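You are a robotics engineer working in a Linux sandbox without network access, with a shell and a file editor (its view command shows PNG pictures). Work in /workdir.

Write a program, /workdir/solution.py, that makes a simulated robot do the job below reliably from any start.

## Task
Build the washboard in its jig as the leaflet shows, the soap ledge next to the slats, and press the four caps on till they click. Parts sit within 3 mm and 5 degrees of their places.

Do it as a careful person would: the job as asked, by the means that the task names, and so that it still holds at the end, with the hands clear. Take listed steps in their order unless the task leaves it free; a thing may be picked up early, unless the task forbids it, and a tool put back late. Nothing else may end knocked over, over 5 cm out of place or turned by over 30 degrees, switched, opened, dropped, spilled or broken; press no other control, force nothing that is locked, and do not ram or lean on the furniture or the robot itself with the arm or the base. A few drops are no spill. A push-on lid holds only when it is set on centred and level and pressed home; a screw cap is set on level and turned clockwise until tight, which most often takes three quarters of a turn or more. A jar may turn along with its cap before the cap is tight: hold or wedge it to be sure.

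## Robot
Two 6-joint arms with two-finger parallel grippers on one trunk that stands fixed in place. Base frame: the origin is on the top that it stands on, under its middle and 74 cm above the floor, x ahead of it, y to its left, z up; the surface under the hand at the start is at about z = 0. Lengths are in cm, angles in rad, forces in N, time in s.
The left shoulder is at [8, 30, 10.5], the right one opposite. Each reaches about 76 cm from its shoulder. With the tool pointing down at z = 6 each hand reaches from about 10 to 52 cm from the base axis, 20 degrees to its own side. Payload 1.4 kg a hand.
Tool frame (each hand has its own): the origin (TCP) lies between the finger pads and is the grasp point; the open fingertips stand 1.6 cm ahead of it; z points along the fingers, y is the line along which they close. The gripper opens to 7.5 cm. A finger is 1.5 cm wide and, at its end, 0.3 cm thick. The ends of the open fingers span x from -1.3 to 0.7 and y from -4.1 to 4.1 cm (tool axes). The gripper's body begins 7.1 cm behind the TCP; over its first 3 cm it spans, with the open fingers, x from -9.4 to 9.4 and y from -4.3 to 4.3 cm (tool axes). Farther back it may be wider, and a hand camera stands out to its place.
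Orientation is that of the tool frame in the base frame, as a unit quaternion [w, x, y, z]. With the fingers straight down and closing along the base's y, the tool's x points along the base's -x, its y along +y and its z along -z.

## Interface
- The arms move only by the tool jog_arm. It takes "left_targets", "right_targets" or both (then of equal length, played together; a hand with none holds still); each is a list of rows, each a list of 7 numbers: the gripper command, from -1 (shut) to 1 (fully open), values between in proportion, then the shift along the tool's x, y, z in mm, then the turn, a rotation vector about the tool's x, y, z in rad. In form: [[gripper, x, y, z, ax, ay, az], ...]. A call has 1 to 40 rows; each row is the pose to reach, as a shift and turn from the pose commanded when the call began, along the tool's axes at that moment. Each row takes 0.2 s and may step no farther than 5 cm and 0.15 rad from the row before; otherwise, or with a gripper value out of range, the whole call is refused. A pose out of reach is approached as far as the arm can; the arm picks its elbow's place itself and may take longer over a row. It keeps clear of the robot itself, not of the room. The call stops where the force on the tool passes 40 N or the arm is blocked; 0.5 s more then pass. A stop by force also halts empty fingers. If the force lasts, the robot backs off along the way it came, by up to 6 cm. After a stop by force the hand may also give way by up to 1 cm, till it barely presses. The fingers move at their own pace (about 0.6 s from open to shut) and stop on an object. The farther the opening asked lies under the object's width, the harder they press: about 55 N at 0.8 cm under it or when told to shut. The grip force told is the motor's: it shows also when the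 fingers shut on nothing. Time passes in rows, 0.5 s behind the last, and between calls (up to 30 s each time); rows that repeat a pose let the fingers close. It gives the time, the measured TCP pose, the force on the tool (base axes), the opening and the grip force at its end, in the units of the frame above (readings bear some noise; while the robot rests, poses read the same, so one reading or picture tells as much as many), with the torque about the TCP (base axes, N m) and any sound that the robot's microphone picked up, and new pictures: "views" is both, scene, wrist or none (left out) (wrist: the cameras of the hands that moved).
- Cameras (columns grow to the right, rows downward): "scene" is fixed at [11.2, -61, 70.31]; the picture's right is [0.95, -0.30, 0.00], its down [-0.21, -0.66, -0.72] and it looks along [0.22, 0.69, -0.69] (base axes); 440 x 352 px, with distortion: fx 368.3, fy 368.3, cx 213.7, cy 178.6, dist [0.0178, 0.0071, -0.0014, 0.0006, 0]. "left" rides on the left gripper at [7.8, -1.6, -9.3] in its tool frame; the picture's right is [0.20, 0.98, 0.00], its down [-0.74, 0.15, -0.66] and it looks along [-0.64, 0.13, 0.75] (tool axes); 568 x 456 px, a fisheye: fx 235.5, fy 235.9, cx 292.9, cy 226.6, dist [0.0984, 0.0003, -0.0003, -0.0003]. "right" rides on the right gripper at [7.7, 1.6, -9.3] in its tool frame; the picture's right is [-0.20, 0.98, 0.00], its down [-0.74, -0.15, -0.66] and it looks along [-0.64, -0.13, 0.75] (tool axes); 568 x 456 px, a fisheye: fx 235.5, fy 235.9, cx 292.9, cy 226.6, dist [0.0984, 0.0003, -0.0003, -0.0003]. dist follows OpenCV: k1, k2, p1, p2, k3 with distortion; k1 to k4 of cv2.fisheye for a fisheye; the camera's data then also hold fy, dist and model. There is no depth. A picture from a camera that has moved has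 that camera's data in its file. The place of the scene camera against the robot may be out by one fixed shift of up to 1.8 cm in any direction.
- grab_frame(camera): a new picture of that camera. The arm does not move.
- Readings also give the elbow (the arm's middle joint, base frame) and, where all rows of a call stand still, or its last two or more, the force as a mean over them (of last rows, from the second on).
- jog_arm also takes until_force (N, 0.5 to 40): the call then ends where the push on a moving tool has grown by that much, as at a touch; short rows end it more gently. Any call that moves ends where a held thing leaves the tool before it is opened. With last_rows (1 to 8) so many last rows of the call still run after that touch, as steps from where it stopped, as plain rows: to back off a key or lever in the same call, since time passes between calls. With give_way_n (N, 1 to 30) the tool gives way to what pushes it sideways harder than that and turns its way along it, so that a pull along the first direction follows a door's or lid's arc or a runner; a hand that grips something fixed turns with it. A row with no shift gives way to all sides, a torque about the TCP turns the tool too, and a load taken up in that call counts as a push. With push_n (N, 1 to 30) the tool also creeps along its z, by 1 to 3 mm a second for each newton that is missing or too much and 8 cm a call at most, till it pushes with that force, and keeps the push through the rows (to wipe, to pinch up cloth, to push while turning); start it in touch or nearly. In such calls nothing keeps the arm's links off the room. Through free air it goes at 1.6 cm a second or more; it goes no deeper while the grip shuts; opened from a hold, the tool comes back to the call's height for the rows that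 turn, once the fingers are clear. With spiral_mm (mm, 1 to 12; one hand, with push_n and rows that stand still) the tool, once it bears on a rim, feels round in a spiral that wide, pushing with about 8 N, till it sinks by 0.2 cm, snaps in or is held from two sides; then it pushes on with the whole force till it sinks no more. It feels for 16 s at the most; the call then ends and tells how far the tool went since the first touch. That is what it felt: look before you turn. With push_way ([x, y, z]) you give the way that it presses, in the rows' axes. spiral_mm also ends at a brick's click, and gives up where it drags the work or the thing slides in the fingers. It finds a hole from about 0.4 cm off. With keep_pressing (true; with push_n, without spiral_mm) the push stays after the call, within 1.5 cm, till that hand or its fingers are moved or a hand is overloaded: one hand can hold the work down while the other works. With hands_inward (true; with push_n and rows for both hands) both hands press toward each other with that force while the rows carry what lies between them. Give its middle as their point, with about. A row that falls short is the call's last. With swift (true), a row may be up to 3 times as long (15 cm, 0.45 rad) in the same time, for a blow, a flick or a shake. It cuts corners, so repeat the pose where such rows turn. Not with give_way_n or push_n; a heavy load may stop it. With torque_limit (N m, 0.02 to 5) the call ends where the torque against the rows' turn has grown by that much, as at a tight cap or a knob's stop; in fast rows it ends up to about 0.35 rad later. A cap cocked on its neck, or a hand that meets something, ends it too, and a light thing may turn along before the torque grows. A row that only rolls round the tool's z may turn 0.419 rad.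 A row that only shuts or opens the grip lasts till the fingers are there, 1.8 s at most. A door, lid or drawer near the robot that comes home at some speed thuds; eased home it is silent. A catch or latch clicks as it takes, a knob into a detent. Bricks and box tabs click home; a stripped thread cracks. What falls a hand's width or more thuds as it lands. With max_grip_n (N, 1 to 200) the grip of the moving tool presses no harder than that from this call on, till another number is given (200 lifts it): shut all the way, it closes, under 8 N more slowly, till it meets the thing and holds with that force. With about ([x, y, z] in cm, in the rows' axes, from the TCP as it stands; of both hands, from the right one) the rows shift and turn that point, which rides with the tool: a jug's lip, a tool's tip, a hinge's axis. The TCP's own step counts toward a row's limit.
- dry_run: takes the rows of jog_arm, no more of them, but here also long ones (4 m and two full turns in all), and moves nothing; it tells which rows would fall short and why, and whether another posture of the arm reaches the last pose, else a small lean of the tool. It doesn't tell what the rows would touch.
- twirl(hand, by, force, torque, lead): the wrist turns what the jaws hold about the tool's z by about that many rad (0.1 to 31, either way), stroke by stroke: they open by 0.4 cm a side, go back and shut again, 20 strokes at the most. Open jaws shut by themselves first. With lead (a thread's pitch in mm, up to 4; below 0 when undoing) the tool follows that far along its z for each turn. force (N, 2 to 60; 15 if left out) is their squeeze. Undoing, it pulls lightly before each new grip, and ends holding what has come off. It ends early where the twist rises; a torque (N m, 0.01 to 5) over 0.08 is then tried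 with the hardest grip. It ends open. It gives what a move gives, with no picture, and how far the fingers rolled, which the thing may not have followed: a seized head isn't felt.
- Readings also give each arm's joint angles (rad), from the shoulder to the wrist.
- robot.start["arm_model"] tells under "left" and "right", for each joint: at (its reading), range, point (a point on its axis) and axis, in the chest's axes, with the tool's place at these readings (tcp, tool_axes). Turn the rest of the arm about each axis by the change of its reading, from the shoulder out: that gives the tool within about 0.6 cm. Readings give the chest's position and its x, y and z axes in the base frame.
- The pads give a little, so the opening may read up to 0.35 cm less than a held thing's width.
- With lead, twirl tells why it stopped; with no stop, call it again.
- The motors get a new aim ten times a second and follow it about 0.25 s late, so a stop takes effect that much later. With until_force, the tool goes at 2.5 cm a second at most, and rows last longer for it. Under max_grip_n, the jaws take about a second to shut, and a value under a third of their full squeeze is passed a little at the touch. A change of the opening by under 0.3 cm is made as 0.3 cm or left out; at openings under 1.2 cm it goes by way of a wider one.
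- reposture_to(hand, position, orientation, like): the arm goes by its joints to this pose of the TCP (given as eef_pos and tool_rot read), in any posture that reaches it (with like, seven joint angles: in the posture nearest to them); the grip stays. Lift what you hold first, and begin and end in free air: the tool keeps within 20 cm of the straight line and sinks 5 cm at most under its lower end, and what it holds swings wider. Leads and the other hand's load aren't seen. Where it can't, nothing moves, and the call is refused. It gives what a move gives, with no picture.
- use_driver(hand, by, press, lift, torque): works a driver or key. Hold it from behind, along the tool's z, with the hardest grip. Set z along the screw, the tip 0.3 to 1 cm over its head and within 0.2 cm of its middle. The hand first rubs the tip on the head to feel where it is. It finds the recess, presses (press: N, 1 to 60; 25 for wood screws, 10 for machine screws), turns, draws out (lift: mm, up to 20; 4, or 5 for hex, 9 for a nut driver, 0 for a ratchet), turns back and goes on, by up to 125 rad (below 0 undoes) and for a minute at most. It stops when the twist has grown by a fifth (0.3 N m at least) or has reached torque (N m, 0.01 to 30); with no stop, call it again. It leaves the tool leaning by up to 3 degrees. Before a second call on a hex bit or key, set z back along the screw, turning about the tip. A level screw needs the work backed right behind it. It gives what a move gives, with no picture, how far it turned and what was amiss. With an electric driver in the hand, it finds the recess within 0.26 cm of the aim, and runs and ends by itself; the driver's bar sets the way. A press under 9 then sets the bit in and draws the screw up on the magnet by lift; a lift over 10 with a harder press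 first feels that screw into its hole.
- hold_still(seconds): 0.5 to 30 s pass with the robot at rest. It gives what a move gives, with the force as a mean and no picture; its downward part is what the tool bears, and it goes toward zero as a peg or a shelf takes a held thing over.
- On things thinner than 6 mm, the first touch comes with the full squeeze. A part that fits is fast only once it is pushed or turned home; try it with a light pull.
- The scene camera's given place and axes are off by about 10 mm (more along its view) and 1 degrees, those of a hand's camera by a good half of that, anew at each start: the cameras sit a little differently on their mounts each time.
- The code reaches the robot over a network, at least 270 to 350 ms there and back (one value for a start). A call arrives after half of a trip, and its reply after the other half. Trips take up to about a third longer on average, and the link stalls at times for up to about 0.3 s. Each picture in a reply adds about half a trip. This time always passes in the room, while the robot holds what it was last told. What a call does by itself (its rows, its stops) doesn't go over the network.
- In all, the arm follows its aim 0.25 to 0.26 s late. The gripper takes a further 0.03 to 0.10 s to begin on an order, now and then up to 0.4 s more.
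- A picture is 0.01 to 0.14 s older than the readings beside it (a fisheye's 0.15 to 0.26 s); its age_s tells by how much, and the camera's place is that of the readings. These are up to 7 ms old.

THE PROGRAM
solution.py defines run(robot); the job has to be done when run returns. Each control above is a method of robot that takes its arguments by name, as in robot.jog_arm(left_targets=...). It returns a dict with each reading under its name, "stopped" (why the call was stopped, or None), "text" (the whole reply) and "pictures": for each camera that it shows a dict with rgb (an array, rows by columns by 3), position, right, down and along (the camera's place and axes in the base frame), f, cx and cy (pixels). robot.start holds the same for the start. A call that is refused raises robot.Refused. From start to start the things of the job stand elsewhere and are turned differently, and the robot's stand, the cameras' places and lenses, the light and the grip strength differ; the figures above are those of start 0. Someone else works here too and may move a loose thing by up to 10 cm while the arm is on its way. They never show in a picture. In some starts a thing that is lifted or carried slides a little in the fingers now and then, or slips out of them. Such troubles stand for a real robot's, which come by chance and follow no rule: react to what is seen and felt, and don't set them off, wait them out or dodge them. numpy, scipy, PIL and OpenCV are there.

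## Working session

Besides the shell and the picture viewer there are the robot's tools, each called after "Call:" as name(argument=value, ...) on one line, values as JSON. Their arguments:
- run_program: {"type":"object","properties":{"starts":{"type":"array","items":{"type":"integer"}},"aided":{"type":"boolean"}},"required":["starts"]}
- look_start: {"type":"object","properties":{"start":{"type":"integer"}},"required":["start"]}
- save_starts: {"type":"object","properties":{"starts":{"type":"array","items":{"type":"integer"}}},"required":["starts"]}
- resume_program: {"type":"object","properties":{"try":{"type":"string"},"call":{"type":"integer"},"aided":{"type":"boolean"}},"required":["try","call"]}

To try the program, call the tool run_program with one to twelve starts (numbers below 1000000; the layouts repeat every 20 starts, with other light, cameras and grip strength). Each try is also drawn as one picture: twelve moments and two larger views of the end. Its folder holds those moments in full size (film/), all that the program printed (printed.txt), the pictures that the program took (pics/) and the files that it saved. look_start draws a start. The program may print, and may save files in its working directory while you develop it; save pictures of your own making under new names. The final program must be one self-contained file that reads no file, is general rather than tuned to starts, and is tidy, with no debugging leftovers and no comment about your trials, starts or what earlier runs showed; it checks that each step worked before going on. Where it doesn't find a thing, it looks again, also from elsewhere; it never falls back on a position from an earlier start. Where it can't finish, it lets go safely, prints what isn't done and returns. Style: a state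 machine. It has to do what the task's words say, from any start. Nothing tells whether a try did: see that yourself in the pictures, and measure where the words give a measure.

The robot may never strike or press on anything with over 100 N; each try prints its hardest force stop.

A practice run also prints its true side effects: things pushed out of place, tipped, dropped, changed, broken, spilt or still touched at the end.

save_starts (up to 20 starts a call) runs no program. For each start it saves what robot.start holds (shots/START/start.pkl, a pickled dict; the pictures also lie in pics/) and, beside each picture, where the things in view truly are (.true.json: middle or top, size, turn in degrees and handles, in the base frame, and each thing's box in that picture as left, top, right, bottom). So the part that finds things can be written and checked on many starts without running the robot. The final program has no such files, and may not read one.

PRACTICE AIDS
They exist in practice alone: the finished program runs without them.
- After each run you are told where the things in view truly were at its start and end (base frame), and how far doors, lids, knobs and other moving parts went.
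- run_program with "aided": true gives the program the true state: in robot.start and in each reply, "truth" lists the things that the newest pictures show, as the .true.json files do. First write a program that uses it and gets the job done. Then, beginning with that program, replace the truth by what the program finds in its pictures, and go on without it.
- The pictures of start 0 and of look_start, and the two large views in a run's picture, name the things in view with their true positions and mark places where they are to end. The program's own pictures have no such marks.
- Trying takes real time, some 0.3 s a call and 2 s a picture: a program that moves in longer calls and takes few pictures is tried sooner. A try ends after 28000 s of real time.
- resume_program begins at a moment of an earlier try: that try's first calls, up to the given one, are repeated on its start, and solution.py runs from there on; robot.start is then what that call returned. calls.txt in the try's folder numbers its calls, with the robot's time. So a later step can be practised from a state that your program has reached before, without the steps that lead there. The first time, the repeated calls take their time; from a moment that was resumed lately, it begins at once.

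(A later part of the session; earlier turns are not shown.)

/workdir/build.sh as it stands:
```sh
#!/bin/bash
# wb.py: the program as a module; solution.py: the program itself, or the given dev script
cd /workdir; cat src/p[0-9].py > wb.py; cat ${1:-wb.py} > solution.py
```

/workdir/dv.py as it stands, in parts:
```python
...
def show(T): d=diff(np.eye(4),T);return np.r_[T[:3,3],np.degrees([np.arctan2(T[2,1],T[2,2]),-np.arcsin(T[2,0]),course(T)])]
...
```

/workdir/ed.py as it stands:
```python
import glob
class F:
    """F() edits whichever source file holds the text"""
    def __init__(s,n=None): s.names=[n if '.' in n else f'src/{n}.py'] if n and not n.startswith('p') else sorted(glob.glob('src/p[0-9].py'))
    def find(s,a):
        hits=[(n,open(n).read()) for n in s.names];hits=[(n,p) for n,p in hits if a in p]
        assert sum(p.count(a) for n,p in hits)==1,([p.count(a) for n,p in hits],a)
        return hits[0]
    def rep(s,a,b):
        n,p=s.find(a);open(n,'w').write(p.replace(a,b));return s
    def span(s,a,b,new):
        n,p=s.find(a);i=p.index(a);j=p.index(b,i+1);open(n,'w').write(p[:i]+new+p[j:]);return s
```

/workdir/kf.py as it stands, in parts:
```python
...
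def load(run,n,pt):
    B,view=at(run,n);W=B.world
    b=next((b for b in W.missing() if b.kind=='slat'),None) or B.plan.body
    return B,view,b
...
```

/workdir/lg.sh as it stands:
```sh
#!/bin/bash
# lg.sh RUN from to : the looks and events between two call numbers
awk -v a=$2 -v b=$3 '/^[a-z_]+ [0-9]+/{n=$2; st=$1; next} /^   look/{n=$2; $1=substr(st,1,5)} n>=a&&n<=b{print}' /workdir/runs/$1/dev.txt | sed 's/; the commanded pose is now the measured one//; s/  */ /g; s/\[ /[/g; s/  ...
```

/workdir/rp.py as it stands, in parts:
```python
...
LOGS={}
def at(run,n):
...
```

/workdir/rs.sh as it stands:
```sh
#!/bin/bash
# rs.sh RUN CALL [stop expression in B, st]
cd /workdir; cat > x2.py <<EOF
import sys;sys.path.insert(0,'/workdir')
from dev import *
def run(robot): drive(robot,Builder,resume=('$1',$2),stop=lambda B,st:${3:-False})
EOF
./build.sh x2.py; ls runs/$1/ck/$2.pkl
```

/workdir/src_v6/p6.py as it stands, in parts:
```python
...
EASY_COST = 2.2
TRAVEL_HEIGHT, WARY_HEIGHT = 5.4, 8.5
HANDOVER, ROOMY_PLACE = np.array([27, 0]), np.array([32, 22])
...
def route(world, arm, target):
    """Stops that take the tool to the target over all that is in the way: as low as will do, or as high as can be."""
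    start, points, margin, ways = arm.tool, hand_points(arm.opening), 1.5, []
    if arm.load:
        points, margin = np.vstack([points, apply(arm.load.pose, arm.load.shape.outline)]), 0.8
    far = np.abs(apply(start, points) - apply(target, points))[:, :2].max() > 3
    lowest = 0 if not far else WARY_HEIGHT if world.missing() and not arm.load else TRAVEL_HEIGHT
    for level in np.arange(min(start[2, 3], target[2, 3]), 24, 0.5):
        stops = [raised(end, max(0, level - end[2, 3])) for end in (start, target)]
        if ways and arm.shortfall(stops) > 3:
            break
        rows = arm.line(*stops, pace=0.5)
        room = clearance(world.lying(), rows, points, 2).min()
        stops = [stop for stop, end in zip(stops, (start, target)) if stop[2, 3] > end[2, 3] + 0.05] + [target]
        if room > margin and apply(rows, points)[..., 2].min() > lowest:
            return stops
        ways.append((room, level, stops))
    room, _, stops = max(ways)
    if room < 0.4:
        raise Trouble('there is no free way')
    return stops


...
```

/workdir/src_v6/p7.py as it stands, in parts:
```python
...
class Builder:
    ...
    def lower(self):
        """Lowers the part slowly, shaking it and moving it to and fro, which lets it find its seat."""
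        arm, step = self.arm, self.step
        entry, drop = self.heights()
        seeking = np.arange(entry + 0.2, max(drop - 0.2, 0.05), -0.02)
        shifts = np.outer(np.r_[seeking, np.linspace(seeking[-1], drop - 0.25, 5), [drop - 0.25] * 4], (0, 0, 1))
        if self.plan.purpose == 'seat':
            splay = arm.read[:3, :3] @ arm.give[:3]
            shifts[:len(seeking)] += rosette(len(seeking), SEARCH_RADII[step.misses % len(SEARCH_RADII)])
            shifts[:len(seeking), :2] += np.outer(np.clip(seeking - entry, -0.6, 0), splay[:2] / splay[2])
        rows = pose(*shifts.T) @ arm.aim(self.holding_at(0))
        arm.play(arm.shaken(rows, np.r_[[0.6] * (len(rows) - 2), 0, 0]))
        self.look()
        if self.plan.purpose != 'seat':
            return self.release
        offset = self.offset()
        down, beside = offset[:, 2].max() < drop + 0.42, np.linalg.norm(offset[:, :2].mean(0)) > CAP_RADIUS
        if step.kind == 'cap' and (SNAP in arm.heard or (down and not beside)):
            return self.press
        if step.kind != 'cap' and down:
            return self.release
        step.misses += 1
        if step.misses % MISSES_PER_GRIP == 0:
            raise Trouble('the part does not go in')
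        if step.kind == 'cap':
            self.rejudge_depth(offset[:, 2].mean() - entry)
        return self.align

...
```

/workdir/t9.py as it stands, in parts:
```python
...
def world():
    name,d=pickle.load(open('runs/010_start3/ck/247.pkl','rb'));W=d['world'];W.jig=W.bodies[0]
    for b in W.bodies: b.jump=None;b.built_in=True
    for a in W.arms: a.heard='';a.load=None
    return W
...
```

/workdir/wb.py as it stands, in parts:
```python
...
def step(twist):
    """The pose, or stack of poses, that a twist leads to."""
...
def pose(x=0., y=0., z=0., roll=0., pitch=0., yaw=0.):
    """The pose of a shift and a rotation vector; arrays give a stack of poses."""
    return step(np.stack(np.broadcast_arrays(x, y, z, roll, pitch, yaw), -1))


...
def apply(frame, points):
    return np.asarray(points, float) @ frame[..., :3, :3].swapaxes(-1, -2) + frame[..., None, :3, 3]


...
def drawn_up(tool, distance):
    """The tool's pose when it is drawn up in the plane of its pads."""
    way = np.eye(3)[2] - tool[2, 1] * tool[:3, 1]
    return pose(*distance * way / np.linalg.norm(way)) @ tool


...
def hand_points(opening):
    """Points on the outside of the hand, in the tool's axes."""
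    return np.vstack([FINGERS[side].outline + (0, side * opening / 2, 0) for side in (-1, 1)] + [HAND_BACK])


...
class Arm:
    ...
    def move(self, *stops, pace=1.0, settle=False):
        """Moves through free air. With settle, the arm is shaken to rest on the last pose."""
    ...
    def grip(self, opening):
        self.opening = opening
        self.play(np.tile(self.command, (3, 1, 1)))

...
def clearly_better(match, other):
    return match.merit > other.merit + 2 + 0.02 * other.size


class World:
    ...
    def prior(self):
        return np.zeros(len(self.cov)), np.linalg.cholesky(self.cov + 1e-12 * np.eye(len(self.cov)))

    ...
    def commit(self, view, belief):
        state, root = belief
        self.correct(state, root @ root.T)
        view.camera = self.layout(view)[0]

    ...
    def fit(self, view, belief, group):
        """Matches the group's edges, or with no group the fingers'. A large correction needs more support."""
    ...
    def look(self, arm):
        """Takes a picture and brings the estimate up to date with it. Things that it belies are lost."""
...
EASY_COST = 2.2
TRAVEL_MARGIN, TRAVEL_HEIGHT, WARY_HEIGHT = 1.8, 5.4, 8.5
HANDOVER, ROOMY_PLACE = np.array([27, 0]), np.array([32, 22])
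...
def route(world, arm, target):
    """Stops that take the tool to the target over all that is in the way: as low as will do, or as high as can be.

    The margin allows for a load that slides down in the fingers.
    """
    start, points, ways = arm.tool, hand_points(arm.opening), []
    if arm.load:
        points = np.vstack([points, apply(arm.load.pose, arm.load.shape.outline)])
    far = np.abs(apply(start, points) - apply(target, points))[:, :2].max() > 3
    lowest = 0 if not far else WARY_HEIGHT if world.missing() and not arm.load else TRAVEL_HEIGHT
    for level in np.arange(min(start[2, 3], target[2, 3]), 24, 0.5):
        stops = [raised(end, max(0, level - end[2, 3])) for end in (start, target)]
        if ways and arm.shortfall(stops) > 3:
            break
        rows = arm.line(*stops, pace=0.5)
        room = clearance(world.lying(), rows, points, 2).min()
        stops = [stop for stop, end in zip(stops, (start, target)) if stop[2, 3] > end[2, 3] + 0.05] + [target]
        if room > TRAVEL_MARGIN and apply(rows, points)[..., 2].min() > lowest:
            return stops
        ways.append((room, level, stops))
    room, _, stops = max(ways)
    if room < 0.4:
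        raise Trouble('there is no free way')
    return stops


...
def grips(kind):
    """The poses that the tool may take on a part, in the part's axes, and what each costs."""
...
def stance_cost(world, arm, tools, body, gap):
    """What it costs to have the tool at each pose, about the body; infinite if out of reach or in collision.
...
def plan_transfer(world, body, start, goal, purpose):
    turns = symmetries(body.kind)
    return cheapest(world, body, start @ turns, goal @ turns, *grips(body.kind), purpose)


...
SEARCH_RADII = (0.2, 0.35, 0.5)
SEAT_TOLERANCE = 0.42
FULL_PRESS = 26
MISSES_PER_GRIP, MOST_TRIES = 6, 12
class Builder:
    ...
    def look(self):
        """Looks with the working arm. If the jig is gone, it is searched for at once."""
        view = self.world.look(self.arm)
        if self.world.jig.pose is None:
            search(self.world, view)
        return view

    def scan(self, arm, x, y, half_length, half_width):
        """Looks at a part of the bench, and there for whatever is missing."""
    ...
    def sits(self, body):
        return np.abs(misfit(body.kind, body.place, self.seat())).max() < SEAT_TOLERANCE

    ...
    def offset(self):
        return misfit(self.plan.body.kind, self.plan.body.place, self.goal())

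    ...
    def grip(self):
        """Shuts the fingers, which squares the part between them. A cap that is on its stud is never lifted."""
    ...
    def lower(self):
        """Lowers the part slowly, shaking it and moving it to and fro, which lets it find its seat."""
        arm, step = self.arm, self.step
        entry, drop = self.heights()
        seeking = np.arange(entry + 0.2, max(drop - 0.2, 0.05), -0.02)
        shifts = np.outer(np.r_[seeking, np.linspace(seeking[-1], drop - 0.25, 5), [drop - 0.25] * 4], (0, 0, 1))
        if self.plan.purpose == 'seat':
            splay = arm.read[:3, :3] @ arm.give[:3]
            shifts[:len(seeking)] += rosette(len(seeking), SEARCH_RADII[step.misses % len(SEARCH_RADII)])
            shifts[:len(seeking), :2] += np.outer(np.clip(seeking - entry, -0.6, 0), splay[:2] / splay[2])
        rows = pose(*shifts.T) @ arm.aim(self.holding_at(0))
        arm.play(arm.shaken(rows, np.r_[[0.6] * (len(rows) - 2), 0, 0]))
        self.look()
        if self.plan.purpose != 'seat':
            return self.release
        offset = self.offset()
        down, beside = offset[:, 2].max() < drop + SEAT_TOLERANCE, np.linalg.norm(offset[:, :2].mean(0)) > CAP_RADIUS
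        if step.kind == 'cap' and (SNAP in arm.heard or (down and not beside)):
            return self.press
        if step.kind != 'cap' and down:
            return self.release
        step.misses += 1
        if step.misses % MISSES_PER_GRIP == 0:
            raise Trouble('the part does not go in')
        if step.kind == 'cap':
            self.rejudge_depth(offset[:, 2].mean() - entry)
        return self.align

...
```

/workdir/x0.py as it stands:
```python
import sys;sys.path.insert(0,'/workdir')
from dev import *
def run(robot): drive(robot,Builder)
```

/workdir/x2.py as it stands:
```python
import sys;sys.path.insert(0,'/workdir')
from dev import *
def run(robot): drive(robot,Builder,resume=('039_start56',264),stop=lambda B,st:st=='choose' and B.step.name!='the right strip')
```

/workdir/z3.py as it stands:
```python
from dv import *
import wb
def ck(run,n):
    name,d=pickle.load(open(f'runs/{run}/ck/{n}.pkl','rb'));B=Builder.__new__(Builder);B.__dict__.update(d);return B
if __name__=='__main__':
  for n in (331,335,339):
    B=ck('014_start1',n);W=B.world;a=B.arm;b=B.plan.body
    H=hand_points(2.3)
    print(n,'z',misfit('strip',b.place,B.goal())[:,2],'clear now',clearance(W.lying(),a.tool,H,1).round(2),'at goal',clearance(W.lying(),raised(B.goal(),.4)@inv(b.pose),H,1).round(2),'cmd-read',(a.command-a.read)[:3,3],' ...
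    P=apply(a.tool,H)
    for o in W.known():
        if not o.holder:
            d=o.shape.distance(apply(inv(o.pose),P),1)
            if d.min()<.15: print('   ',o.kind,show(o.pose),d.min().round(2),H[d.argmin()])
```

View /workdir/v/a.png

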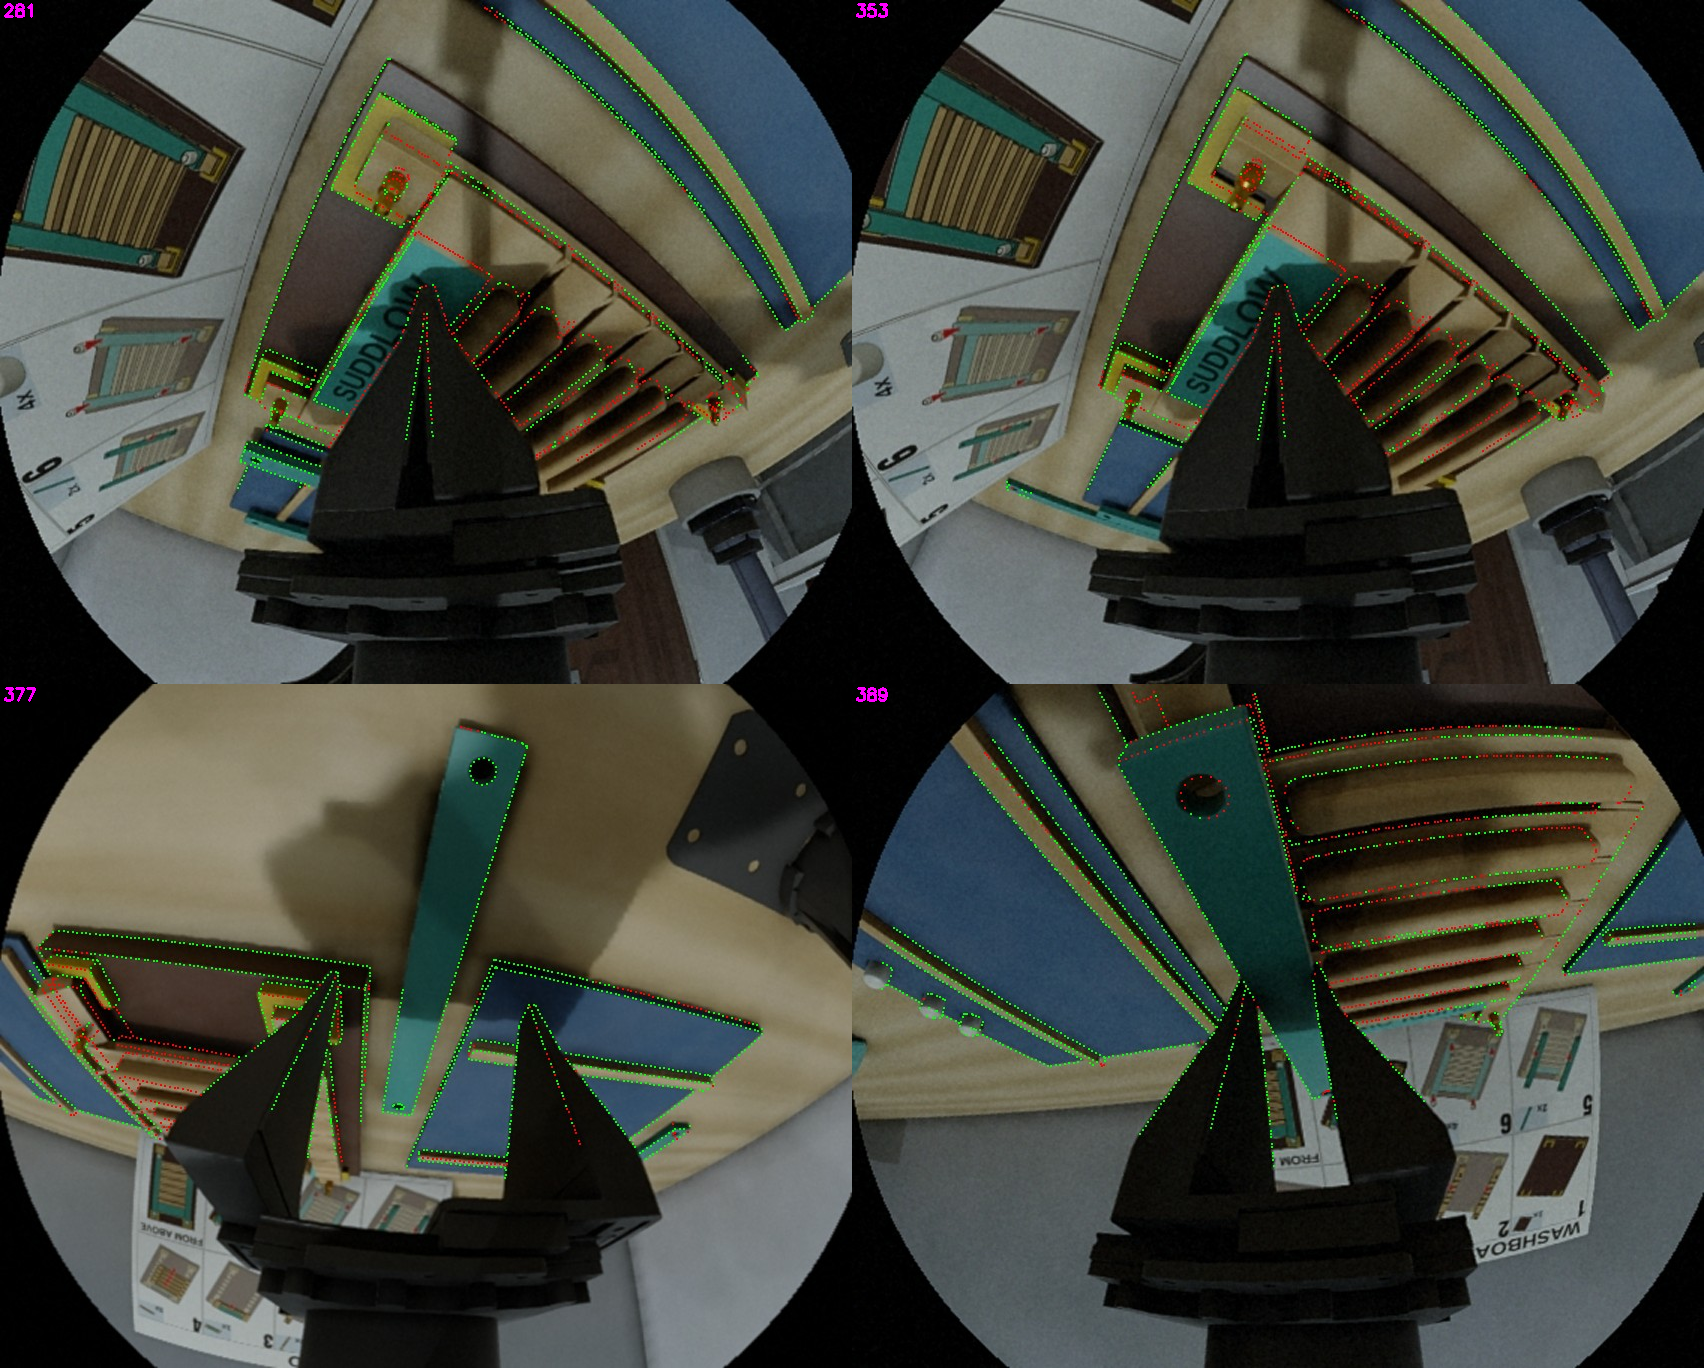

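```bash
cd /workdir; rm -rf src; cp -r src_v6 src; python - <<'E'
from ed import F
f=F()
f.rep('''    start, points, margin, ways = arm.tool, hand_points(arm.opening), 1.5, []
    if arm.load:
        points, margin = np.vstack([points, apply(arm.load.pose, arm.load.shape.outline)]), 0.8
''','''    start, points, ways = arm.tool, hand_points(arm.opening), []
    if arm.load:
        points = np.vstack([points, apply(arm.load.pose, arm.load.shape.outline)])
''')
f.rep('''    """Stops that take the tool to the target over all that is in the way: as low as will do, or as high as can be."""
''','''    """Stops that take the tool to the target over all that is in the way: as low as will do, or as high as can be.

    The margin allows for a load that slides down in the fingers.
    """
''')
f.rep("if room > margin and apply","if room > TRAVEL_MARGIN and apply")
f.rep("TRAVEL_HEIGHT, WARY_HEIGHT = 5.4, 8.5","TRAVEL_MARGIN, TRAVEL_HEIGHT, WARY_HEIGHT = 1.8, 5.4, 8.5")
f.rep("down, beside = offset[:, 2].max() < drop + 0.42,","down, beside = offset[:, 2].max() < drop + SEAT_TOLERANCE,")
f.rep("SEAT_TOLERANCE = 0.4\n","SEAT_TOLERANCE = 0.42\n")
E
./build.sh x0.py; cat > q9.py <<'E'
from rp import *
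import re
CANTS=[np.zeros(6)]+[np.array([0,s*d,0.37,s*0.32,0,0]) for s in(-1,1) for d in(0.15,0.55)]
for d in sorted(glob.glob('runs/039_*')+glob.glob('runs/038_*')):
    run=d[5:];t=open(d+'/dev.txt').read()
    for k,n in enumerate(re.findall(r'inspect \d+.*\n(?:.*\n)*?   look (\d+)',t)):
        B,view=at(run,int(n));W=B.world;mean,root=W.prior();s=''
        for st in B.steps[:2]:
            if not st.body: continue
            ax=np.eye(len(mean))[:,st.body.slot]
            fits=[W.fit(view,(mean+ax@c,root),[st.body]) for c in CANTS]
            s+=' | n%d s%.2f m%.0f: '%(fits[0].match.size,fits[0].match.support,fits[0].match.merit)+' '.join('%.0f'%f.match.merit for f in fits[1:])+(' BETTER' if any(clearly_better(f.match,fits[0].match) for f in fits) else '')
        print(run,k,n,s)
    LOGS.clear()
E
python q9.py
```

```text
038_start57 0 60  | n288 s0.71 m46: 28 -34 -0 -8 | n225 s0.77 m50: 10 -62 3 -54
038_start57 1 197  | n90 s0.63 m7: -2 -26 -22 -16 | n106 s0.66 m12: -20 -27 -6 -2
038_start57 2 247  | n45 s0.58 m1: -8 -0 0 -17 | n21 s0.74 m4: -8 -11 -9 -39
038_start59 0 111  | n358 s0.73 m65: 13 -46 -5 -35 | n234 s0.73 m42: -15 -42 17 -45
038_start59 1 249  | n58 s0.78 m14: -12 -33 -22 -1 | n97 s0.69 m14: -7 -11 1 -1
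038_start59 2 297  | n65 s0.60 m3: -11 -2 -7 -19 | n34 s0.51 m-1: -8 -13 -10 -6
038_start61 0 68  | n383 s0.77 m82: 34 -23 17 -34 | n228 s0.74 m43: 8 -31 24 -36
038_start61 1 205  | n166 s0.72 m28: -20 -36 -14 -27 | n84 s0.73 m16: -10 -9 -18 0
038_start61 2 279  | n57 s0.65 m6: -8 -2 -8 -17 | n33 s0.64 m3: -7 -12 -6 -5
038_start77 0 63  | n315 s0.76 m67: 35 -5 36 13 | n210 s0.76 m45: 12 -46 9 -44
038_start77 1 204  | n74 s0.82 m20: 0 -30 -11 -5 | n107 s0.64 m10: -4 -6 4 8
038_start77 2 250  | n56 s0.66 m6: -4 1 -2 -16 | n18 s0.73 m3: -7 -12 -16 -35
038_start79 0 133  | n390 s0.75 m78: 20 -40 9 -40 | n246 s0.73 m45: -7 -41 22 -43
038_start79 1 274  | n58 s0.78 m13: -17 -32 -18 -2 | n97 s0.65 m9: -12 -20 0 -2
038_start79 2 326  | n77 s0.63 m7: -10 -4 -4 -21 | n27 s0.61 m2: -8 -19 -10 -6
038_start97 0 65  | n310 s0.77 m67: 30 -10 33 8 | n211 s0.78 m49: 17 -51 14 -47
038_start97 1 196  | n78 s0.80 m19: -14 -38 -23 -9 | n98 s0.56 m1: -16 -31 -9 -16
038_start97 2 248  | n46 s0.66 m5: -5 -0 -3 -12 | n23 s0.70 m3: -5 -12 -8 -37
039_start51 0 62  | n352 s0.75 m71: 16 -48 -7 -44 | n262 s0.72 m45: -10 -47 22 -51
039_start51 1 201  | n91 s0.65 m9: -7 -10 -10 -23 | n134 s0.61 m9: -26 -33 -15 -27
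039_start51 2 249  | n53 s0.61 m3: -9 -7 -6 -25 | n28 s0.53 m-0: -7 -16 -7 -7
039_start52 0 70  | n285 s0.72 m50: 23 -30 10 -21 | n214 s0.77 m47: 8 -56 13 -46
039_start52 1 226  | n88 s0.65 m9: -5 1 -6 -13 | n139 s0.61 m8: -22 -27 -16 -7
039_start52 2 272  | n60 s0.69 m8: -6 1 0 -13 | n19 s0.73 m3: -5 -14 -12 -36
039_start53 0 68  | n365 s0.75 m73: 21 -34 2 -43 | n221 s0.74 m43: 3 -30 19 -36
039_start53 1 202  | n59 s0.79 m14: -10 -33 -18 -4 | n87 s0.71 m14: -4 -18 0 1
039_start53 2 248  | n79 s0.60 m4: -6 -1 -6 -20 | n47 s0.63 m4: -9 -18 -9 -5
039_start54 0 74  | n363 s0.72 m63: 0 -53 4 -36 | n253 s0.77 m56: -16 -84 -2 -62
039_start54 1 216  | n113 s0.72 m20: -18 -65 -32 -24 | n99 s0.65 m10: -15 -25 -20 -15
039_start54 2 306  | n73 s0.55 m-0: -11 -12 -7 -18 | n27 s0.63 m2: -7 -19 -15 -41
039_start56 0 84  | n267 s0.66 m30: 13 -11 11 -19 | n451 s0.75 m89: -1 -59 8 -63
039_start56 1 214  | n102 s0.48 m-7: -4 -5 -9 -21 | n134 s0.62 m10: -29 -25 -14 -9
039_start58 0 67  | n348 s0.73 m62: 14 -47 -10 -41 | n222 s0.75 m44: -18 -50 17 -56
039_start58 1 204  | n92 s0.63 m8: -6 2 -8 -15 | n140 s0.64 m13: -28 -42 -14 -19
039_start58 2 273  | n54 s0.65 m6: -11 -7 -6 -20 | n35 s0.54 m-0: -7 -17 -8 -7
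039_start60 0 74  | n307 s0.76 m66: 27 -29 10 -14 | n215 s0.78 m49: 8 -48 16 -41
039_start60 1 208  | n93 s0.64 m9: -2 5 -6 -18 | n132 s0.63 m10: -19 -16 -10 -12
039_start60 2 258  | n48 s0.67 m6: -6 -1 -7 -14 | n0 s0.00 m0: -5 -11 -7 -23
039_start62 0 99  | n270 s0.76 m56: 16 -44 -10 -55 | n359 s0.76 m75: 20 -23 21 -29
039_start62 1 231  | n94 s0.66 m11: -2 -28 -16 -13 | n98 s0.68 m13: -17 -19 -4 3
039_start62 2 302  | n67 s0.67 m8: -8 1 5 -13 | n26 s0.72 m4: -8 -17 -10 -45
039_start63 0 64  | n352 s0.75 m70: 22 -32 12 -26 | n232 s0.77 m51: 13 -75 10 -51
039_start63 1 197  | n168 s0.72 m29: -23 -55 -20 -23 | n83 s0.72 m14: -10 -13 -12 -1
039_start63 2 246  | n77 s0.59 m3: -11 1 -4 -14 | n27 s0.72 m5: -7 -16 -14 -44
039_start65 0 60  | n350 s0.74 m66: 13 -44 6 -30 | n264 s0.79 m64: 1 -74 3 -50
039_start65 1 206  | n99 s0.76 m21: -25 -65 -38 -18 | n94 s0.62 m6: -13 -30 -21 -15
039_start65 2 275  | n58 s0.54 m-0: -11 -12 -9 -21 | n31 s0.68 m4: -9 -15 -16 -46
039_start66 0 69  | n358 s0.75 m73: 25 -40 5 -39 | n246 s0.74 m48: -2 -34 23 -44
039_start66 1 233  | n80 s0.64 m7: -5 -15 -11 -20 | n142 s0.63 m12: -24 -36 -19 -21
039_start66 2 376  | n36 s0.58 m1: -7 -3 -5 -14 | n58 s0.51 m-2: -11 -30 -15 -13
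039_start79 0 72  | n352 s0.74 m67: 14 -41 8 -37 | n217 s0.73 m39: -11 -35 21 -48
039_start79 1 223  | n62 s0.78 m14: -12 -33 -19 -2 | n99 s0.64 m9: -5 -18 1 -1
039_start79 2 271  | n52 s0.68 m7: -10 -1 -7 -22 | n34 s0.61 m2: -5 -18 -8 -5
```

```bash
cd /workdir; python - <<'E'
from ed import F
f=F()
f.rep('''            return self.inspect
        if any(''','''            return self.inspect
        if step.misses >= MISSES_PER_GRIP and step.kind in ('slat', 'strip'):
            return self.square
        if any(''')
f.rep('''    def lies_as_planned(self, view):''','''    def square(self):
        """Pinches each stile that bears the step's part, which rights it if it has been knocked askew."""
        world, self.step.misses = self.world, 0
        for side in sorted({int(y > 0) for _, y in self.step.contacts}):
            stile = self.steps[side].body
            plan = plan_transfer(world, stile, stile.pose, stile.pose, 'seat')
            if not plan:
                continue
            self.use(plan.arm)
            arm, opening = plan.arm, stile.width + HANDLING['stile'].gap
            arm.opening = opening
            arm.move(*route(world, arm, drawn_up(stile.pose @ plan.grip, 4)))
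            for height in (2, 0):
                world.look(arm)
                arm.move(drawn_up(stile.pose @ plan.grip, height), pace=0.3, settle=True)
            arm.grip(0)
            arm.move(stile.pose @ plan.grip, settle=True)
            arm.grip(opening)
            arm.move(drawn_up(arm.tool, 4), pace=0.3)
            world.look(arm)
        return self.survey

    def lies_as_planned(self, view):''')
E
./rs.sh 039_start56 264 "st=='choose' and B.step.name!='the right strip' or B.step.tries>1"
cat > q10.py <<'E'
from rp import *
B=ck('039_start56',276);W=B.world
for b in W.bodies: b.shape=SHAPES[b.kind]
for st in B.steps[:2]:
    s=st.body
    o,c=grips('stile')
    for arm in W.arms:
        k=stance_cost(W,arm,s.pose@o,s,1.4)+c
        for i in np.argsort(k)[:4]: print(st.name,arm.name,k[i].round(1),show(o[i]@inv(DOWN)).round(1))
E
python q10.py
```

```text
runs/039_start56/ck/264.pkl
the right stile left 1.6 [-10.7   0.    1.9   0.   -8.    0. ]
the right stile left 1.6 [-10.9   0.    2.    0.  -16.    0. ]
the right stile left 2.6 [-10.7   0.    2.6   0.   -8.    0. ]
the right stile left 2.6 [-10.9   0.    2.6   0.  -16.    0. ]
the right stile right 1.4 [-10.7   0.    1.9   0.   -8.    0. ]
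the right stile right 1.6 [-10.9   0.    2.    0.  -16.    0. ]
the right stile right 2.3 [-10.7   0.    2.6   0.   -8.    0. ]
the right stile right 2.5 [-10.9   0.    2.6   0.  -16.    0. ]
the left stile left 1.1 [-10.7   0.    1.9   0.   -8.    0. ]
the left stile left 1.6 [-10.9   0.    2.    0.  -16.    0. ]
the left stile left 2.3 [-10.7   0.    2.6   0.   -8.    0. ]
the left stile left 2.4 [-11.2   0.    2.    0.  -24.    0. ]
the left stile right 1.2 [-10.7   0.    1.9   0.   -8.    0. ]
the left stile right 1.6 [-10.9   0.    2.    0.  -16.    0. ]
the left stile right 2.3 [-10.7   0.    2.6   0.   -8.    0. ]
the left stile right 2.4 [-11.2   0.    2.    0.  -24.    0. ]
```

Call:
resume_program(try="039_start56", call=264)

```text
start 56: the program ran to its end; ended at 878 s after 12 calls; force stops 0; side effects: none; picture: runs/041_start56/film.png
truly, at the start (base frame, cm): notched stile middle [31.9, 27.2, 3.3], turned -92.0 degrees; cover strip middle [32.1, 32.4, 2.1], turned -92.0 degrees; notched stile middle [28.7, 16.7, 3.3], turned 85.0 degrees; cover strip middle [31.7, 22.0, 2.1], turned -92.0 degrees; ribbed slat middle [21.2, -25.0, 2.4], turned -90.0 degrees; ribbed slat middle [25.6, -25.0, 2.4], turned -90.0 degrees; ribbed slat middle [30.0, -25.0, 2.4], turned -90.0 degrees; ribbed slat middle [34.4, -25.0, 2.4], turned -90.0 degrees; ribbed slat middle [38.8, -25.0, 2.4], turned -90.0 degrees; name board middle [45.1, -25.0, 2.4], turned -90.0 degrees; stud cap middle [22.8, -37.8, 1.6], turned 90.0 degrees; stud cap middle [27.8, -37.8, 1.6], turned 90.0 degrees; stud cap middle [32.8, -37.8, 1.6], turned 90.0 degrees; stud cap middle [36.5, -37.6, 1.6], turned -18.0 degrees; slat board middle [33.8, -28.0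, 0.8], turned -90.0 degrees; stile board middle [31.8, 24.6, 0.8], turned -92.0 degrees
truly, at the end (base frame, cm): notched stile middle [33.5, -9.2, 3.8], turned -90.0 degrees; cover strip middle [32.1, 32.4, 2.1], turned -92.0 degrees; notched stile middle [33.5, 5.3, 3.5], turned -90.0 degrees; cover strip middle [34.6, 15.8, 2.1], turned -90.0 degrees; ribbed slat middle [25.7, -1.8, 3.7], turned -90.0 degrees; ribbed slat middle [28.8, -1.8, 3.7], turned -90.0 degrees; ribbed slat middle [31.8, -1.8, 3.7], turned -90.0 degrees; ribbed slat middle [37.7, -1.8, 3.7], turned -90.0 degrees; ribbed slat middle [34.7, -1.8, 3.7], turned -90.0 degrees; name board middle [42.2, -1.8, 3.7], turned -90.0 degrees; stud cap middle [22.8, -37.8, 1.6], turned 90.0 degrees; stud cap middle [27.8, -37.8, 1.6], turned 90.0 degrees; stud cap middle [32.8, -37.8, 1.6], turned 90.0 degrees; stud cap middle [36.5, -37.6, 1.6], turned -18.0 degrees; stile board middle [31.8, 24.6, 0.8], turned -92.0 degrees; slat board middle [33.8, -28.0, 0.8], turned -90.0 degrees
```

```bash
cd /workdir; ./rs.sh 039_start56 276 "st=='choose' and B.step.name!='the right strip' or B.step.tries>2"
```

```text
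runs/039_start56/ck/276.pkl
```

Call:
resume_program(try="039_start56", call=276)

```text
start 56: the program ran to its end; ended at 1074 s after 51 calls; force stops 0; side effects: wash strip is still touched; picture: runs/042_start56/film.png
truly, at the start (base frame, cm): notched stile middle [31.9, 27.2, 3.3], turned -92.0 degrees; cover strip middle [32.1, 32.4, 2.1], turned -92.0 degrees; notched stile middle [28.7, 16.7, 3.3], turned 85.0 degrees; cover strip middle [31.7, 22.0, 2.1], turned -92.0 degrees; ribbed slat middle [21.2, -25.0, 2.4], turned -90.0 degrees; ribbed slat middle [25.6, -25.0, 2.4], turned -90.0 degrees; ribbed slat middle [30.0, -25.0, 2.4], turned -90.0 degrees; ribbed slat middle [34.4, -25.0, 2.4], turned -90.0 degrees; ribbed slat middle [38.8, -25.0, 2.4], turned -90.0 degrees; name board middle [45.1, -25.0, 2.4], turned -90.0 degrees; stud cap middle [22.8, -37.8, 1.6], turned 90.0 degrees; stud cap middle [27.8, -37.8, 1.6], turned 90.0 degrees; stud cap middle [32.8, -37.8, 1.6], turned 90.0 degrees; stud cap middle [36.5, -37.6, 1.6], turned -18.0 degrees; slat board middle [33.8, -28.0, 0.8], turned -90.0 degrees; stile board middle [31.8, 24.6, 0.8], turned -92.0 degrees
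truly, at the end (base frame, cm): notched stile middle [33.5, -9.3, 3.7], turned -90.0 degrees; cover strip middle [32.1, 32.4, 2.1], turned -92.0 degrees; notched stile middle [33.5, 5.3, 3.5], turned -90.0 degrees; cover strip middle [35.1, -9.6, 5.5], turned -90.0 degrees; ribbed slat middle [25.7, -1.8, 3.8], turned -90.0 degrees; ribbed slat middle [28.8, -1.8, 3.8], turned -90.0 degrees; ribbed slat middle [31.8, -1.8, 3.8], turned -90.0 degrees; ribbed slat middle [37.7, -1.8, 3.8], turned -90.0 degrees; ribbed slat middle [34.7, -1.8, 3.8], turned -90.0 degrees; name board middle [42.2, -1.8, 3.8], turned -90.0 degrees; stud cap middle [22.8, -37.8, 1.6], turned 90.0 degrees; stud cap middle [27.8, -37.8, 1.6], turned 90.0 degrees; stud cap middle [32.8, -37.8, 1.6], turned 90.0 degrees; stud cap middle [36.5, -37.6, 1.6], turned -18.0 degrees; washboard jig middle [33.5, -2.0, 1.3], turned -90.0 degrees; slat board middle [33.8, -28.0, 0.8], turned -90.0 degrees
```

```bash
cd /workdir; W=150 ./lg.sh 042_start56 264 400 | grep -v "^reach\|^exami" | head -50; python - <<'E'
import pickle,numpy as np
L=pickle.load(open('runs/042_start56/log.pkl','rb'))
for i,(n,kw,r) in enumerate(L):
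    if i<=14 and n!='grab_frame': print(i+276,n,len(kw.get('right_targets',[])),r.get('right_eef_pos'),r.get('right_contact_force'),r.get('right_width'),r.get('heard'))
E
```

```text
carry 287 l strip n145 s.77 off [.05 24.92 -.63 .62 .2 .37] G [-.06 .01 -.03 .04 -.14 .17] j168 s.64
carry 289 l strip n146 s.71 off [-.14 .16 3.15 .01 .09 -.06] G [-.06 .01 -.03 .04 -.14 .17] j121 s.71
align 291 l strip n147 s.76 off [-.12 -0. 1.88 .23 -.02 -.05] G [-.07 0. -.01 .08 -.33 .01] j123 s.68
lower 295 l strip n145 s.75 off [.13 -.29 1.79 -1.12 -.03 -.51] G [-.08 0. -.1 .12 .91 -.05] j106 s.70
align 297 l strip n147 s.77 off [-.05 .07 1.88 .38 .27 -.27] G [-.08 0. -.1 .12 .91 -.05] j116 s.74
lower 301 l strip n140 s.76 off [.37 -.34 1.78 -1.23 -0. -.46] G [-.1 -0. -.19 .12 2.33 -.11] j97 s.70
align 303 l strip n136 s.78 off [.01 -.05 2.15 .08 .01 .14] G [-.1 -0. -.19 .12 2.33 -.11] j112 s.70
lower 307 l strip n139 s.76 off [.38 -.39 1.81 -1.59 -.09 -.4] G [-.12 -0. -.26 .11 3.79 -.11] j96 s.71
align 309 l strip n135 s.78 off [.18 -.03 2.26 .05 .1 .33] G [-.12 -0. -.26 .11 3.79 -.11] j99 s.74
align 311 l strip n139 s.79 off [.05 .1 2.17 .18 .03 .23] G [-.12 -0. -.26 .11 3.79 -.11] j108 s.77
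lower 315 l strip n141 s.77 off [.34 -.38 1.77 -1.49 -.12 -.36] G [-.15 -.01 -.33 .13 5.13 -.12] j99 s.76
align 317 l strip n137 s.79 off [0. -.02 2.06 -.06 -.12 -.09] G [-.15 -.01 -.33 .13 5.13 -.12] j104 s.74
lower 321 l strip n138 s.76 off [.36 -.37 1.73 -1.4 -.17 -.42] G [-.16 -.01 -.41 .19 6.4 -.14] j96 s.72
align 323 l strip n136 s.77 off [.02 -.09 2.12 -.04 .07 -.14] G [-.16 -.01 -.41 .19 6.4 -.14] j101 s.74
lower 327 l strip n135 s.76 off [.42 -.36 1.47 -.78 -.08 .19] G [-.19 0. -.51 .35 7.94 -.14] j97 s.71
 TROUBLE the right strip, lower: the part does not go in
276 start 0 [26.53, -36.13, 13.94] [0.1, -0.3, 0.0] 7.49 None
277 jog_arm 0 [26.53, -36.13, 13.94] [0.2, 1.0, -0.5] 7.49 None
279 jog_arm 0 [26.53, -36.13, 13.94] [-0.1, 0.1, 0.0] 7.49 None
281 jog_arm 0 [26.53, -36.13, 13.94] [0.0, -0.2, -0.1] 7.49 None
283 jog_arm 0 [26.53, -36.13, 13.94] [0.7, -0.1, -1.2] 7.49 None
285 jog_arm 0 [26.53, -36.13, 13.94] [0.4, -0.2, 0.6] 7.49 None
286 jog_arm 0 [26.52, -36.13, 13.94] [0.1, 0.0, 0.0] 7.49 None
288 jog_arm 0 [26.52, -36.13, 13.94] [-0.2, -0.2, 0.5] 7.49 None
290 jog_arm 0 [26.52, -36.13, 13.94] [0.7, -0.3, -0.2] 7.49 None
```

```bash
cd /workdir; ./rs.sh 039_start56 275 "st=='choose' and B.step.name!='the right strip' or B.step.tries>2 or B.step.misses>7 or (B.step.misses==2)"
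```

```text
runs/039_start56/ck/275.pkl
```

Call:
resume_program(try="039_start56", call=275)

```text
start 56: the program ran to its end; ended at 1002 s after 38 calls; force stops 0; side effects: wash strip is still touched; picture: runs/043_start56/film.png
truly, at the start (base frame, cm): notched stile middle [31.9, 27.2, 3.3], turned -92.0 degrees; cover strip middle [32.1, 32.4, 2.1], turned -92.0 degrees; notched stile middle [28.7, 16.7, 3.3], turned 85.0 degrees; cover strip middle [31.7, 22.0, 2.1], turned -92.0 degrees; ribbed slat middle [21.2, -25.0, 2.4], turned -90.0 degrees; ribbed slat middle [25.6, -25.0, 2.4], turned -90.0 degrees; ribbed slat middle [30.0, -25.0, 2.4], turned -90.0 degrees; ribbed slat middle [34.4, -25.0, 2.4], turned -90.0 degrees; ribbed slat middle [38.8, -25.0, 2.4], turned -90.0 degrees; name board middle [45.1, -25.0, 2.4], turned -90.0 degrees; stud cap middle [22.8, -37.8, 1.6], turned 90.0 degrees; stud cap middle [27.8, -37.8, 1.6], turned 90.0 degrees; stud cap middle [32.8, -37.8, 1.6], turned 90.0 degrees; stud cap middle [36.5, -37.6, 1.6], turned -18.0 degrees; slat board middle [33.8, -28.0, 0.8], turned -90.0 degrees; stile board middle [31.8, 24.6, 0.8], turned -92.0 degrees
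truly, at the end (base frame, cm): notched stile middle [33.5, -9.1, 3.8], turned -90.0 degrees; cover strip middle [32.1, 32.4, 2.1], turned -92.0 degrees; notched stile middle [33.5, 5.3, 3.5], turned -90.0 degrees; cover strip middle [35.2, -9.5, 5.8], turned -90.0 degrees; ribbed slat middle [25.8, -1.8, 3.7], turned -90.0 degrees; ribbed slat middle [28.8, -1.8, 3.7], turned -90.0 degrees; ribbed slat middle [31.8, -1.8, 3.7], turned -90.0 degrees; ribbed slat middle [37.8, -1.8, 3.7], turned -90.0 degrees; ribbed slat middle [34.8, -1.8, 3.7], turned -90.0 degrees; name board middle [42.2, -1.8, 3.7], turned -90.0 degrees; stud cap middle [22.8, -37.8, 1.6], turned 90.0 degrees; stud cap middle [27.8, -37.8, 1.6], turned 90.0 degrees; stud cap middle [32.8, -37.8, 1.6], turned 90.0 degrees; stud cap middle [36.5, -37.6, 1.6], turned -18.0 degrees; washboard jig middle [33.5, -2.0, 1.3], turned -90.0 degrees; slat board middle [33.8, -28.0, 0.8], turned -90.0 degrees
```

```bash
cd /workdir; W=150 ./lg.sh 043_start56 264 400 | grep -v "^reach\|^exami" | head -50; python - <<'E'
import pickle,numpy as np
L=pickle.load(open('runs/043_start56/log.pkl','rb'))
for i,(n,kw,r) in enumerate(L):
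    if i<=14 and n!='grab_frame': print(i+275,n,len(kw.get('right_targets',[])),r.get('right_eef_pos'),r.get('right_contact_force'),r.get('right_width'),r.get('heard'))
E
```

```text
check 276 l strip n109 s.80 off [.12 -.13 -.03 -.14 .15 .06] j143 s.67
squar 279 r
squar 281 r
squar 287 r
== the right strip left seat at [35.1 14.9 1.6 .1 .3 -.8] cost 1.6 grip [-4.6 0. 2. 0. -24. 0.] t 907.8
 RECONSIDER strip [35.1 14.9 1.6 .6 .1 -.9] n192 s.80
carry 299 l strip n146 s.78 off [-.04 24.95 -.65 .81 .49 .28] G [-.05 .01 -.02 .04 .07 .02] j133 s.61
carry 301 l strip n146 s.74 off [-.24 .11 3. .46 .36 -.44] G [-.05 .01 -.02 .04 .07 .02] j122 s.69
align 303 l strip n147 s.76 off [.01 .09 2.11 .26 .04 .05] G [-.05 .01 -.02 .04 .07 .02] j121 s.71
lower 307 l strip n145 s.75 off [.32 -.27 1.81 -1.36 -.03 -.55] G [-.08 0. -.09 .07 1.28 -.07] j101 s.72
align 309 l strip n143 s.77 off [-.02 .02 2. .12 .2 .2] G [-.08 0. -.09 .07 1.28 -.07] j116 s.71
lower 313 l strip n144 s.77 off [.38 -.27 1.82 -1.25 -.1 -.18] G [-.09 0. -.16 .09 2.71 -.08] j101 s.71
275 start 0 [26.54, -36.14, 13.96] [0.0, 1.0, -0.1] 7.49 None
277 jog_arm 0 [26.54, -36.14, 13.96] [0.7, -0.1, 0.7] 7.49 None
278 jog_arm 17 [22.68, -8.97, 8.07] [0.7, 0.2, 1.0] 3.8 None
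280 jog_arm 17 [22.53, -9.09, 5.98] [-0.6, 1.3, 0.4] 3.8 None
282 jog_arm 17 [22.46, -9.31, 4.06] [-6.4, -3.4, -1.0] 3.8 None
283 jog_arm 3 [22.45, -9.22, 4.06] [-0.4, 0.6, 1.4] 2.68 None
284 jog_arm 15 [22.41, -9.2, 4.07] [1.0, 2.0, 1.9] 2.67 None
285 jog_arm 3 [22.4, -9.2, 4.06] [1.0, 1.2, 1.1] 3.77 None
286 jog_arm 9 [22.34, -9.28, 7.69] [0.2, 0.0, -1.5] 3.77 None
288 jog_arm 17 [26.52, -35.99, 13.78] [-1.5, 0.7, -1.6] 7.47 None
289 jog_arm 0 [26.52, -36.0, 13.78] [-1.5, 0.6, -1.5] 7.47 None
```

```bash
cd /workdir; python - <<'E'
from ed import F
f=F()
f.rep("            return self.square\n","            return self.suspect\n")
f.span("    def square(self):","    def lies_as_planned",'''    def suspect(self):
        """Looks closely at the stiles under a part that doesn't go in. One that was knocked askew is to do again."""
        world, self.step.misses, self.level = self.world, 0, NOTCH_FLOOR
        for side in {int(y > 0) for _, y in self.step.contacts}:
            stile = self.steps[side].body
            view = self.scan(world.arms[1 - side], *apply(stile.pose, (STUD_X[0], 0, 0))[0, :2], 6, 4)
            if canted(world, view, stile):
                stile.seat = self.steps[side].body = None
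        return self.survey

    def lies_as_planned'''[:-len("    def lies_as_planned")])
f.rep('''def expected_place(world, body):''','''def canted(world, view, stile):
    """Whether the picture shows a built-in stile riding on the walls of its pockets. If so, it is taken to."""
    mean, root = world.prior()
    axes = np.eye(len(mean))[:, stile.slot]
    steady = world.fit(view, (mean, root), [stile])
    best = max((world.fit(view, (mean + axes @ cant, np.c_[root, axes * CANT_SPREAD]), [stile]) for cant in CANTS),
               key=lambda fit: fit.match.merit)
    print('CANT', steady.match, best.match, best.belief[0][stile.slot].round(2))
    if clearly_better(best.match, steady.match):
        world.commit(view, best.belief)
        return True
    return False


def expected_place(world, body):''')
f.rep("SKIN = 0.1\n","CANTS = np.outer((-1, 1), (0, 0.25, 0, 0.32, 0, 0)) + (0, 0, 0.37, 0, 0, 0)\nCANT_SPREAD = np.array([0.05, 0.2, 0.05, 0.03, 0.002, 0.01])\nSKIN = 0.1\n")
f.rep('''        on_stud = body.kind == 'cap' and self.sits(body)
''','''        on_stud = body.kind == 'cap' and self.sits(body)
        laden = body.kind == 'stile' and any(step.body for step in self.steps if step.contacts)
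''')
f.rep("return self.press if on_stud else self.carry","return self.press if on_stud else self.align if laden else self.carry")
E
./rs.sh 039_start56 275 "st=='choose' and B.step.name=='the left strip' or B.step.tries>2 or B.step.misses>7 or (B.step.misses==3)"
```

```text
runs/039_start56/ck/275.pkl
```

Call:
resume_program(try="039_start56", call=275)

```text
start 56: the program ran to its end; ended at 1094 s after 69 calls; force stops 0; side effects: none; picture: runs/044_start56/film.png
truly, at the start (base frame, cm): notched stile middle [31.9, 27.2, 3.3], turned -92.0 degrees; cover strip middle [32.1, 32.4, 2.1], turned -92.0 degrees; notched stile middle [28.7, 16.7, 3.3], turned 85.0 degrees; cover strip middle [31.7, 22.0, 2.1], turned -92.0 degrees; ribbed slat middle [21.2, -25.0, 2.4], turned -90.0 degrees; ribbed slat middle [25.6, -25.0, 2.4], turned -90.0 degrees; ribbed slat middle [30.0, -25.0, 2.4], turned -90.0 degrees; ribbed slat middle [34.4, -25.0, 2.4], turned -90.0 degrees; ribbed slat middle [38.8, -25.0, 2.4], turned -90.0 degrees; name board middle [45.1, -25.0, 2.4], turned -90.0 degrees; stud cap middle [22.8, -37.8, 1.6], turned 90.0 degrees; stud cap middle [27.8, -37.8, 1.6], turned 90.0 degrees; stud cap middle [32.8, -37.8, 1.6], turned 90.0 degrees; stud cap middle [36.5, -37.6, 1.6], turned -18.0 degrees; slat board middle [33.8, -28.0, 0.8], turned -90.0 degrees; stile board middle [31.8, 24.6, 0.8], turned -92.0 degrees
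truly, at the end (base frame, cm): notched stile middle [33.5, -9.3, 3.5], turned -90.0 degrees; cover strip middle [16.8, 11.5, 0.5], turned -91.0 degrees; notched stile middle [33.5, 5.3, 3.5], turned -90.0 degrees; cover strip middle [34.6, -9.3, 3.9], turned -90.0 degrees; ribbed slat middle [25.8, -1.9, 3.4], turned -90.0 degrees; ribbed slat middle [28.8, -1.9, 3.4], turned -90.0 degrees; ribbed slat middle [31.8, -1.9, 3.4], turned -90.0 degrees; ribbed slat middle [37.8, -1.9, 3.4], turned -90.0 degrees; ribbed slat middle [34.8, -1.9, 3.4], turned -90.0 degrees; name board middle [42.2, -1.9, 3.4], turned -90.0 degrees; stud cap middle [22.8, -37.8, 1.6], turned 90.0 degrees; stud cap middle [27.8, -37.8, 1.6], turned 90.0 degrees; stud cap middle [32.8, -37.8, 1.6], turned 90.0 degrees; stud cap middle [36.5, -37.6, 1.6], turned -18.0 degrees; slat board middle [33.8, -28.0, 0.8], turned -90.0 degrees; stile board middle [31.8, 24.6, 0.8], turned -92.0 degrees
```

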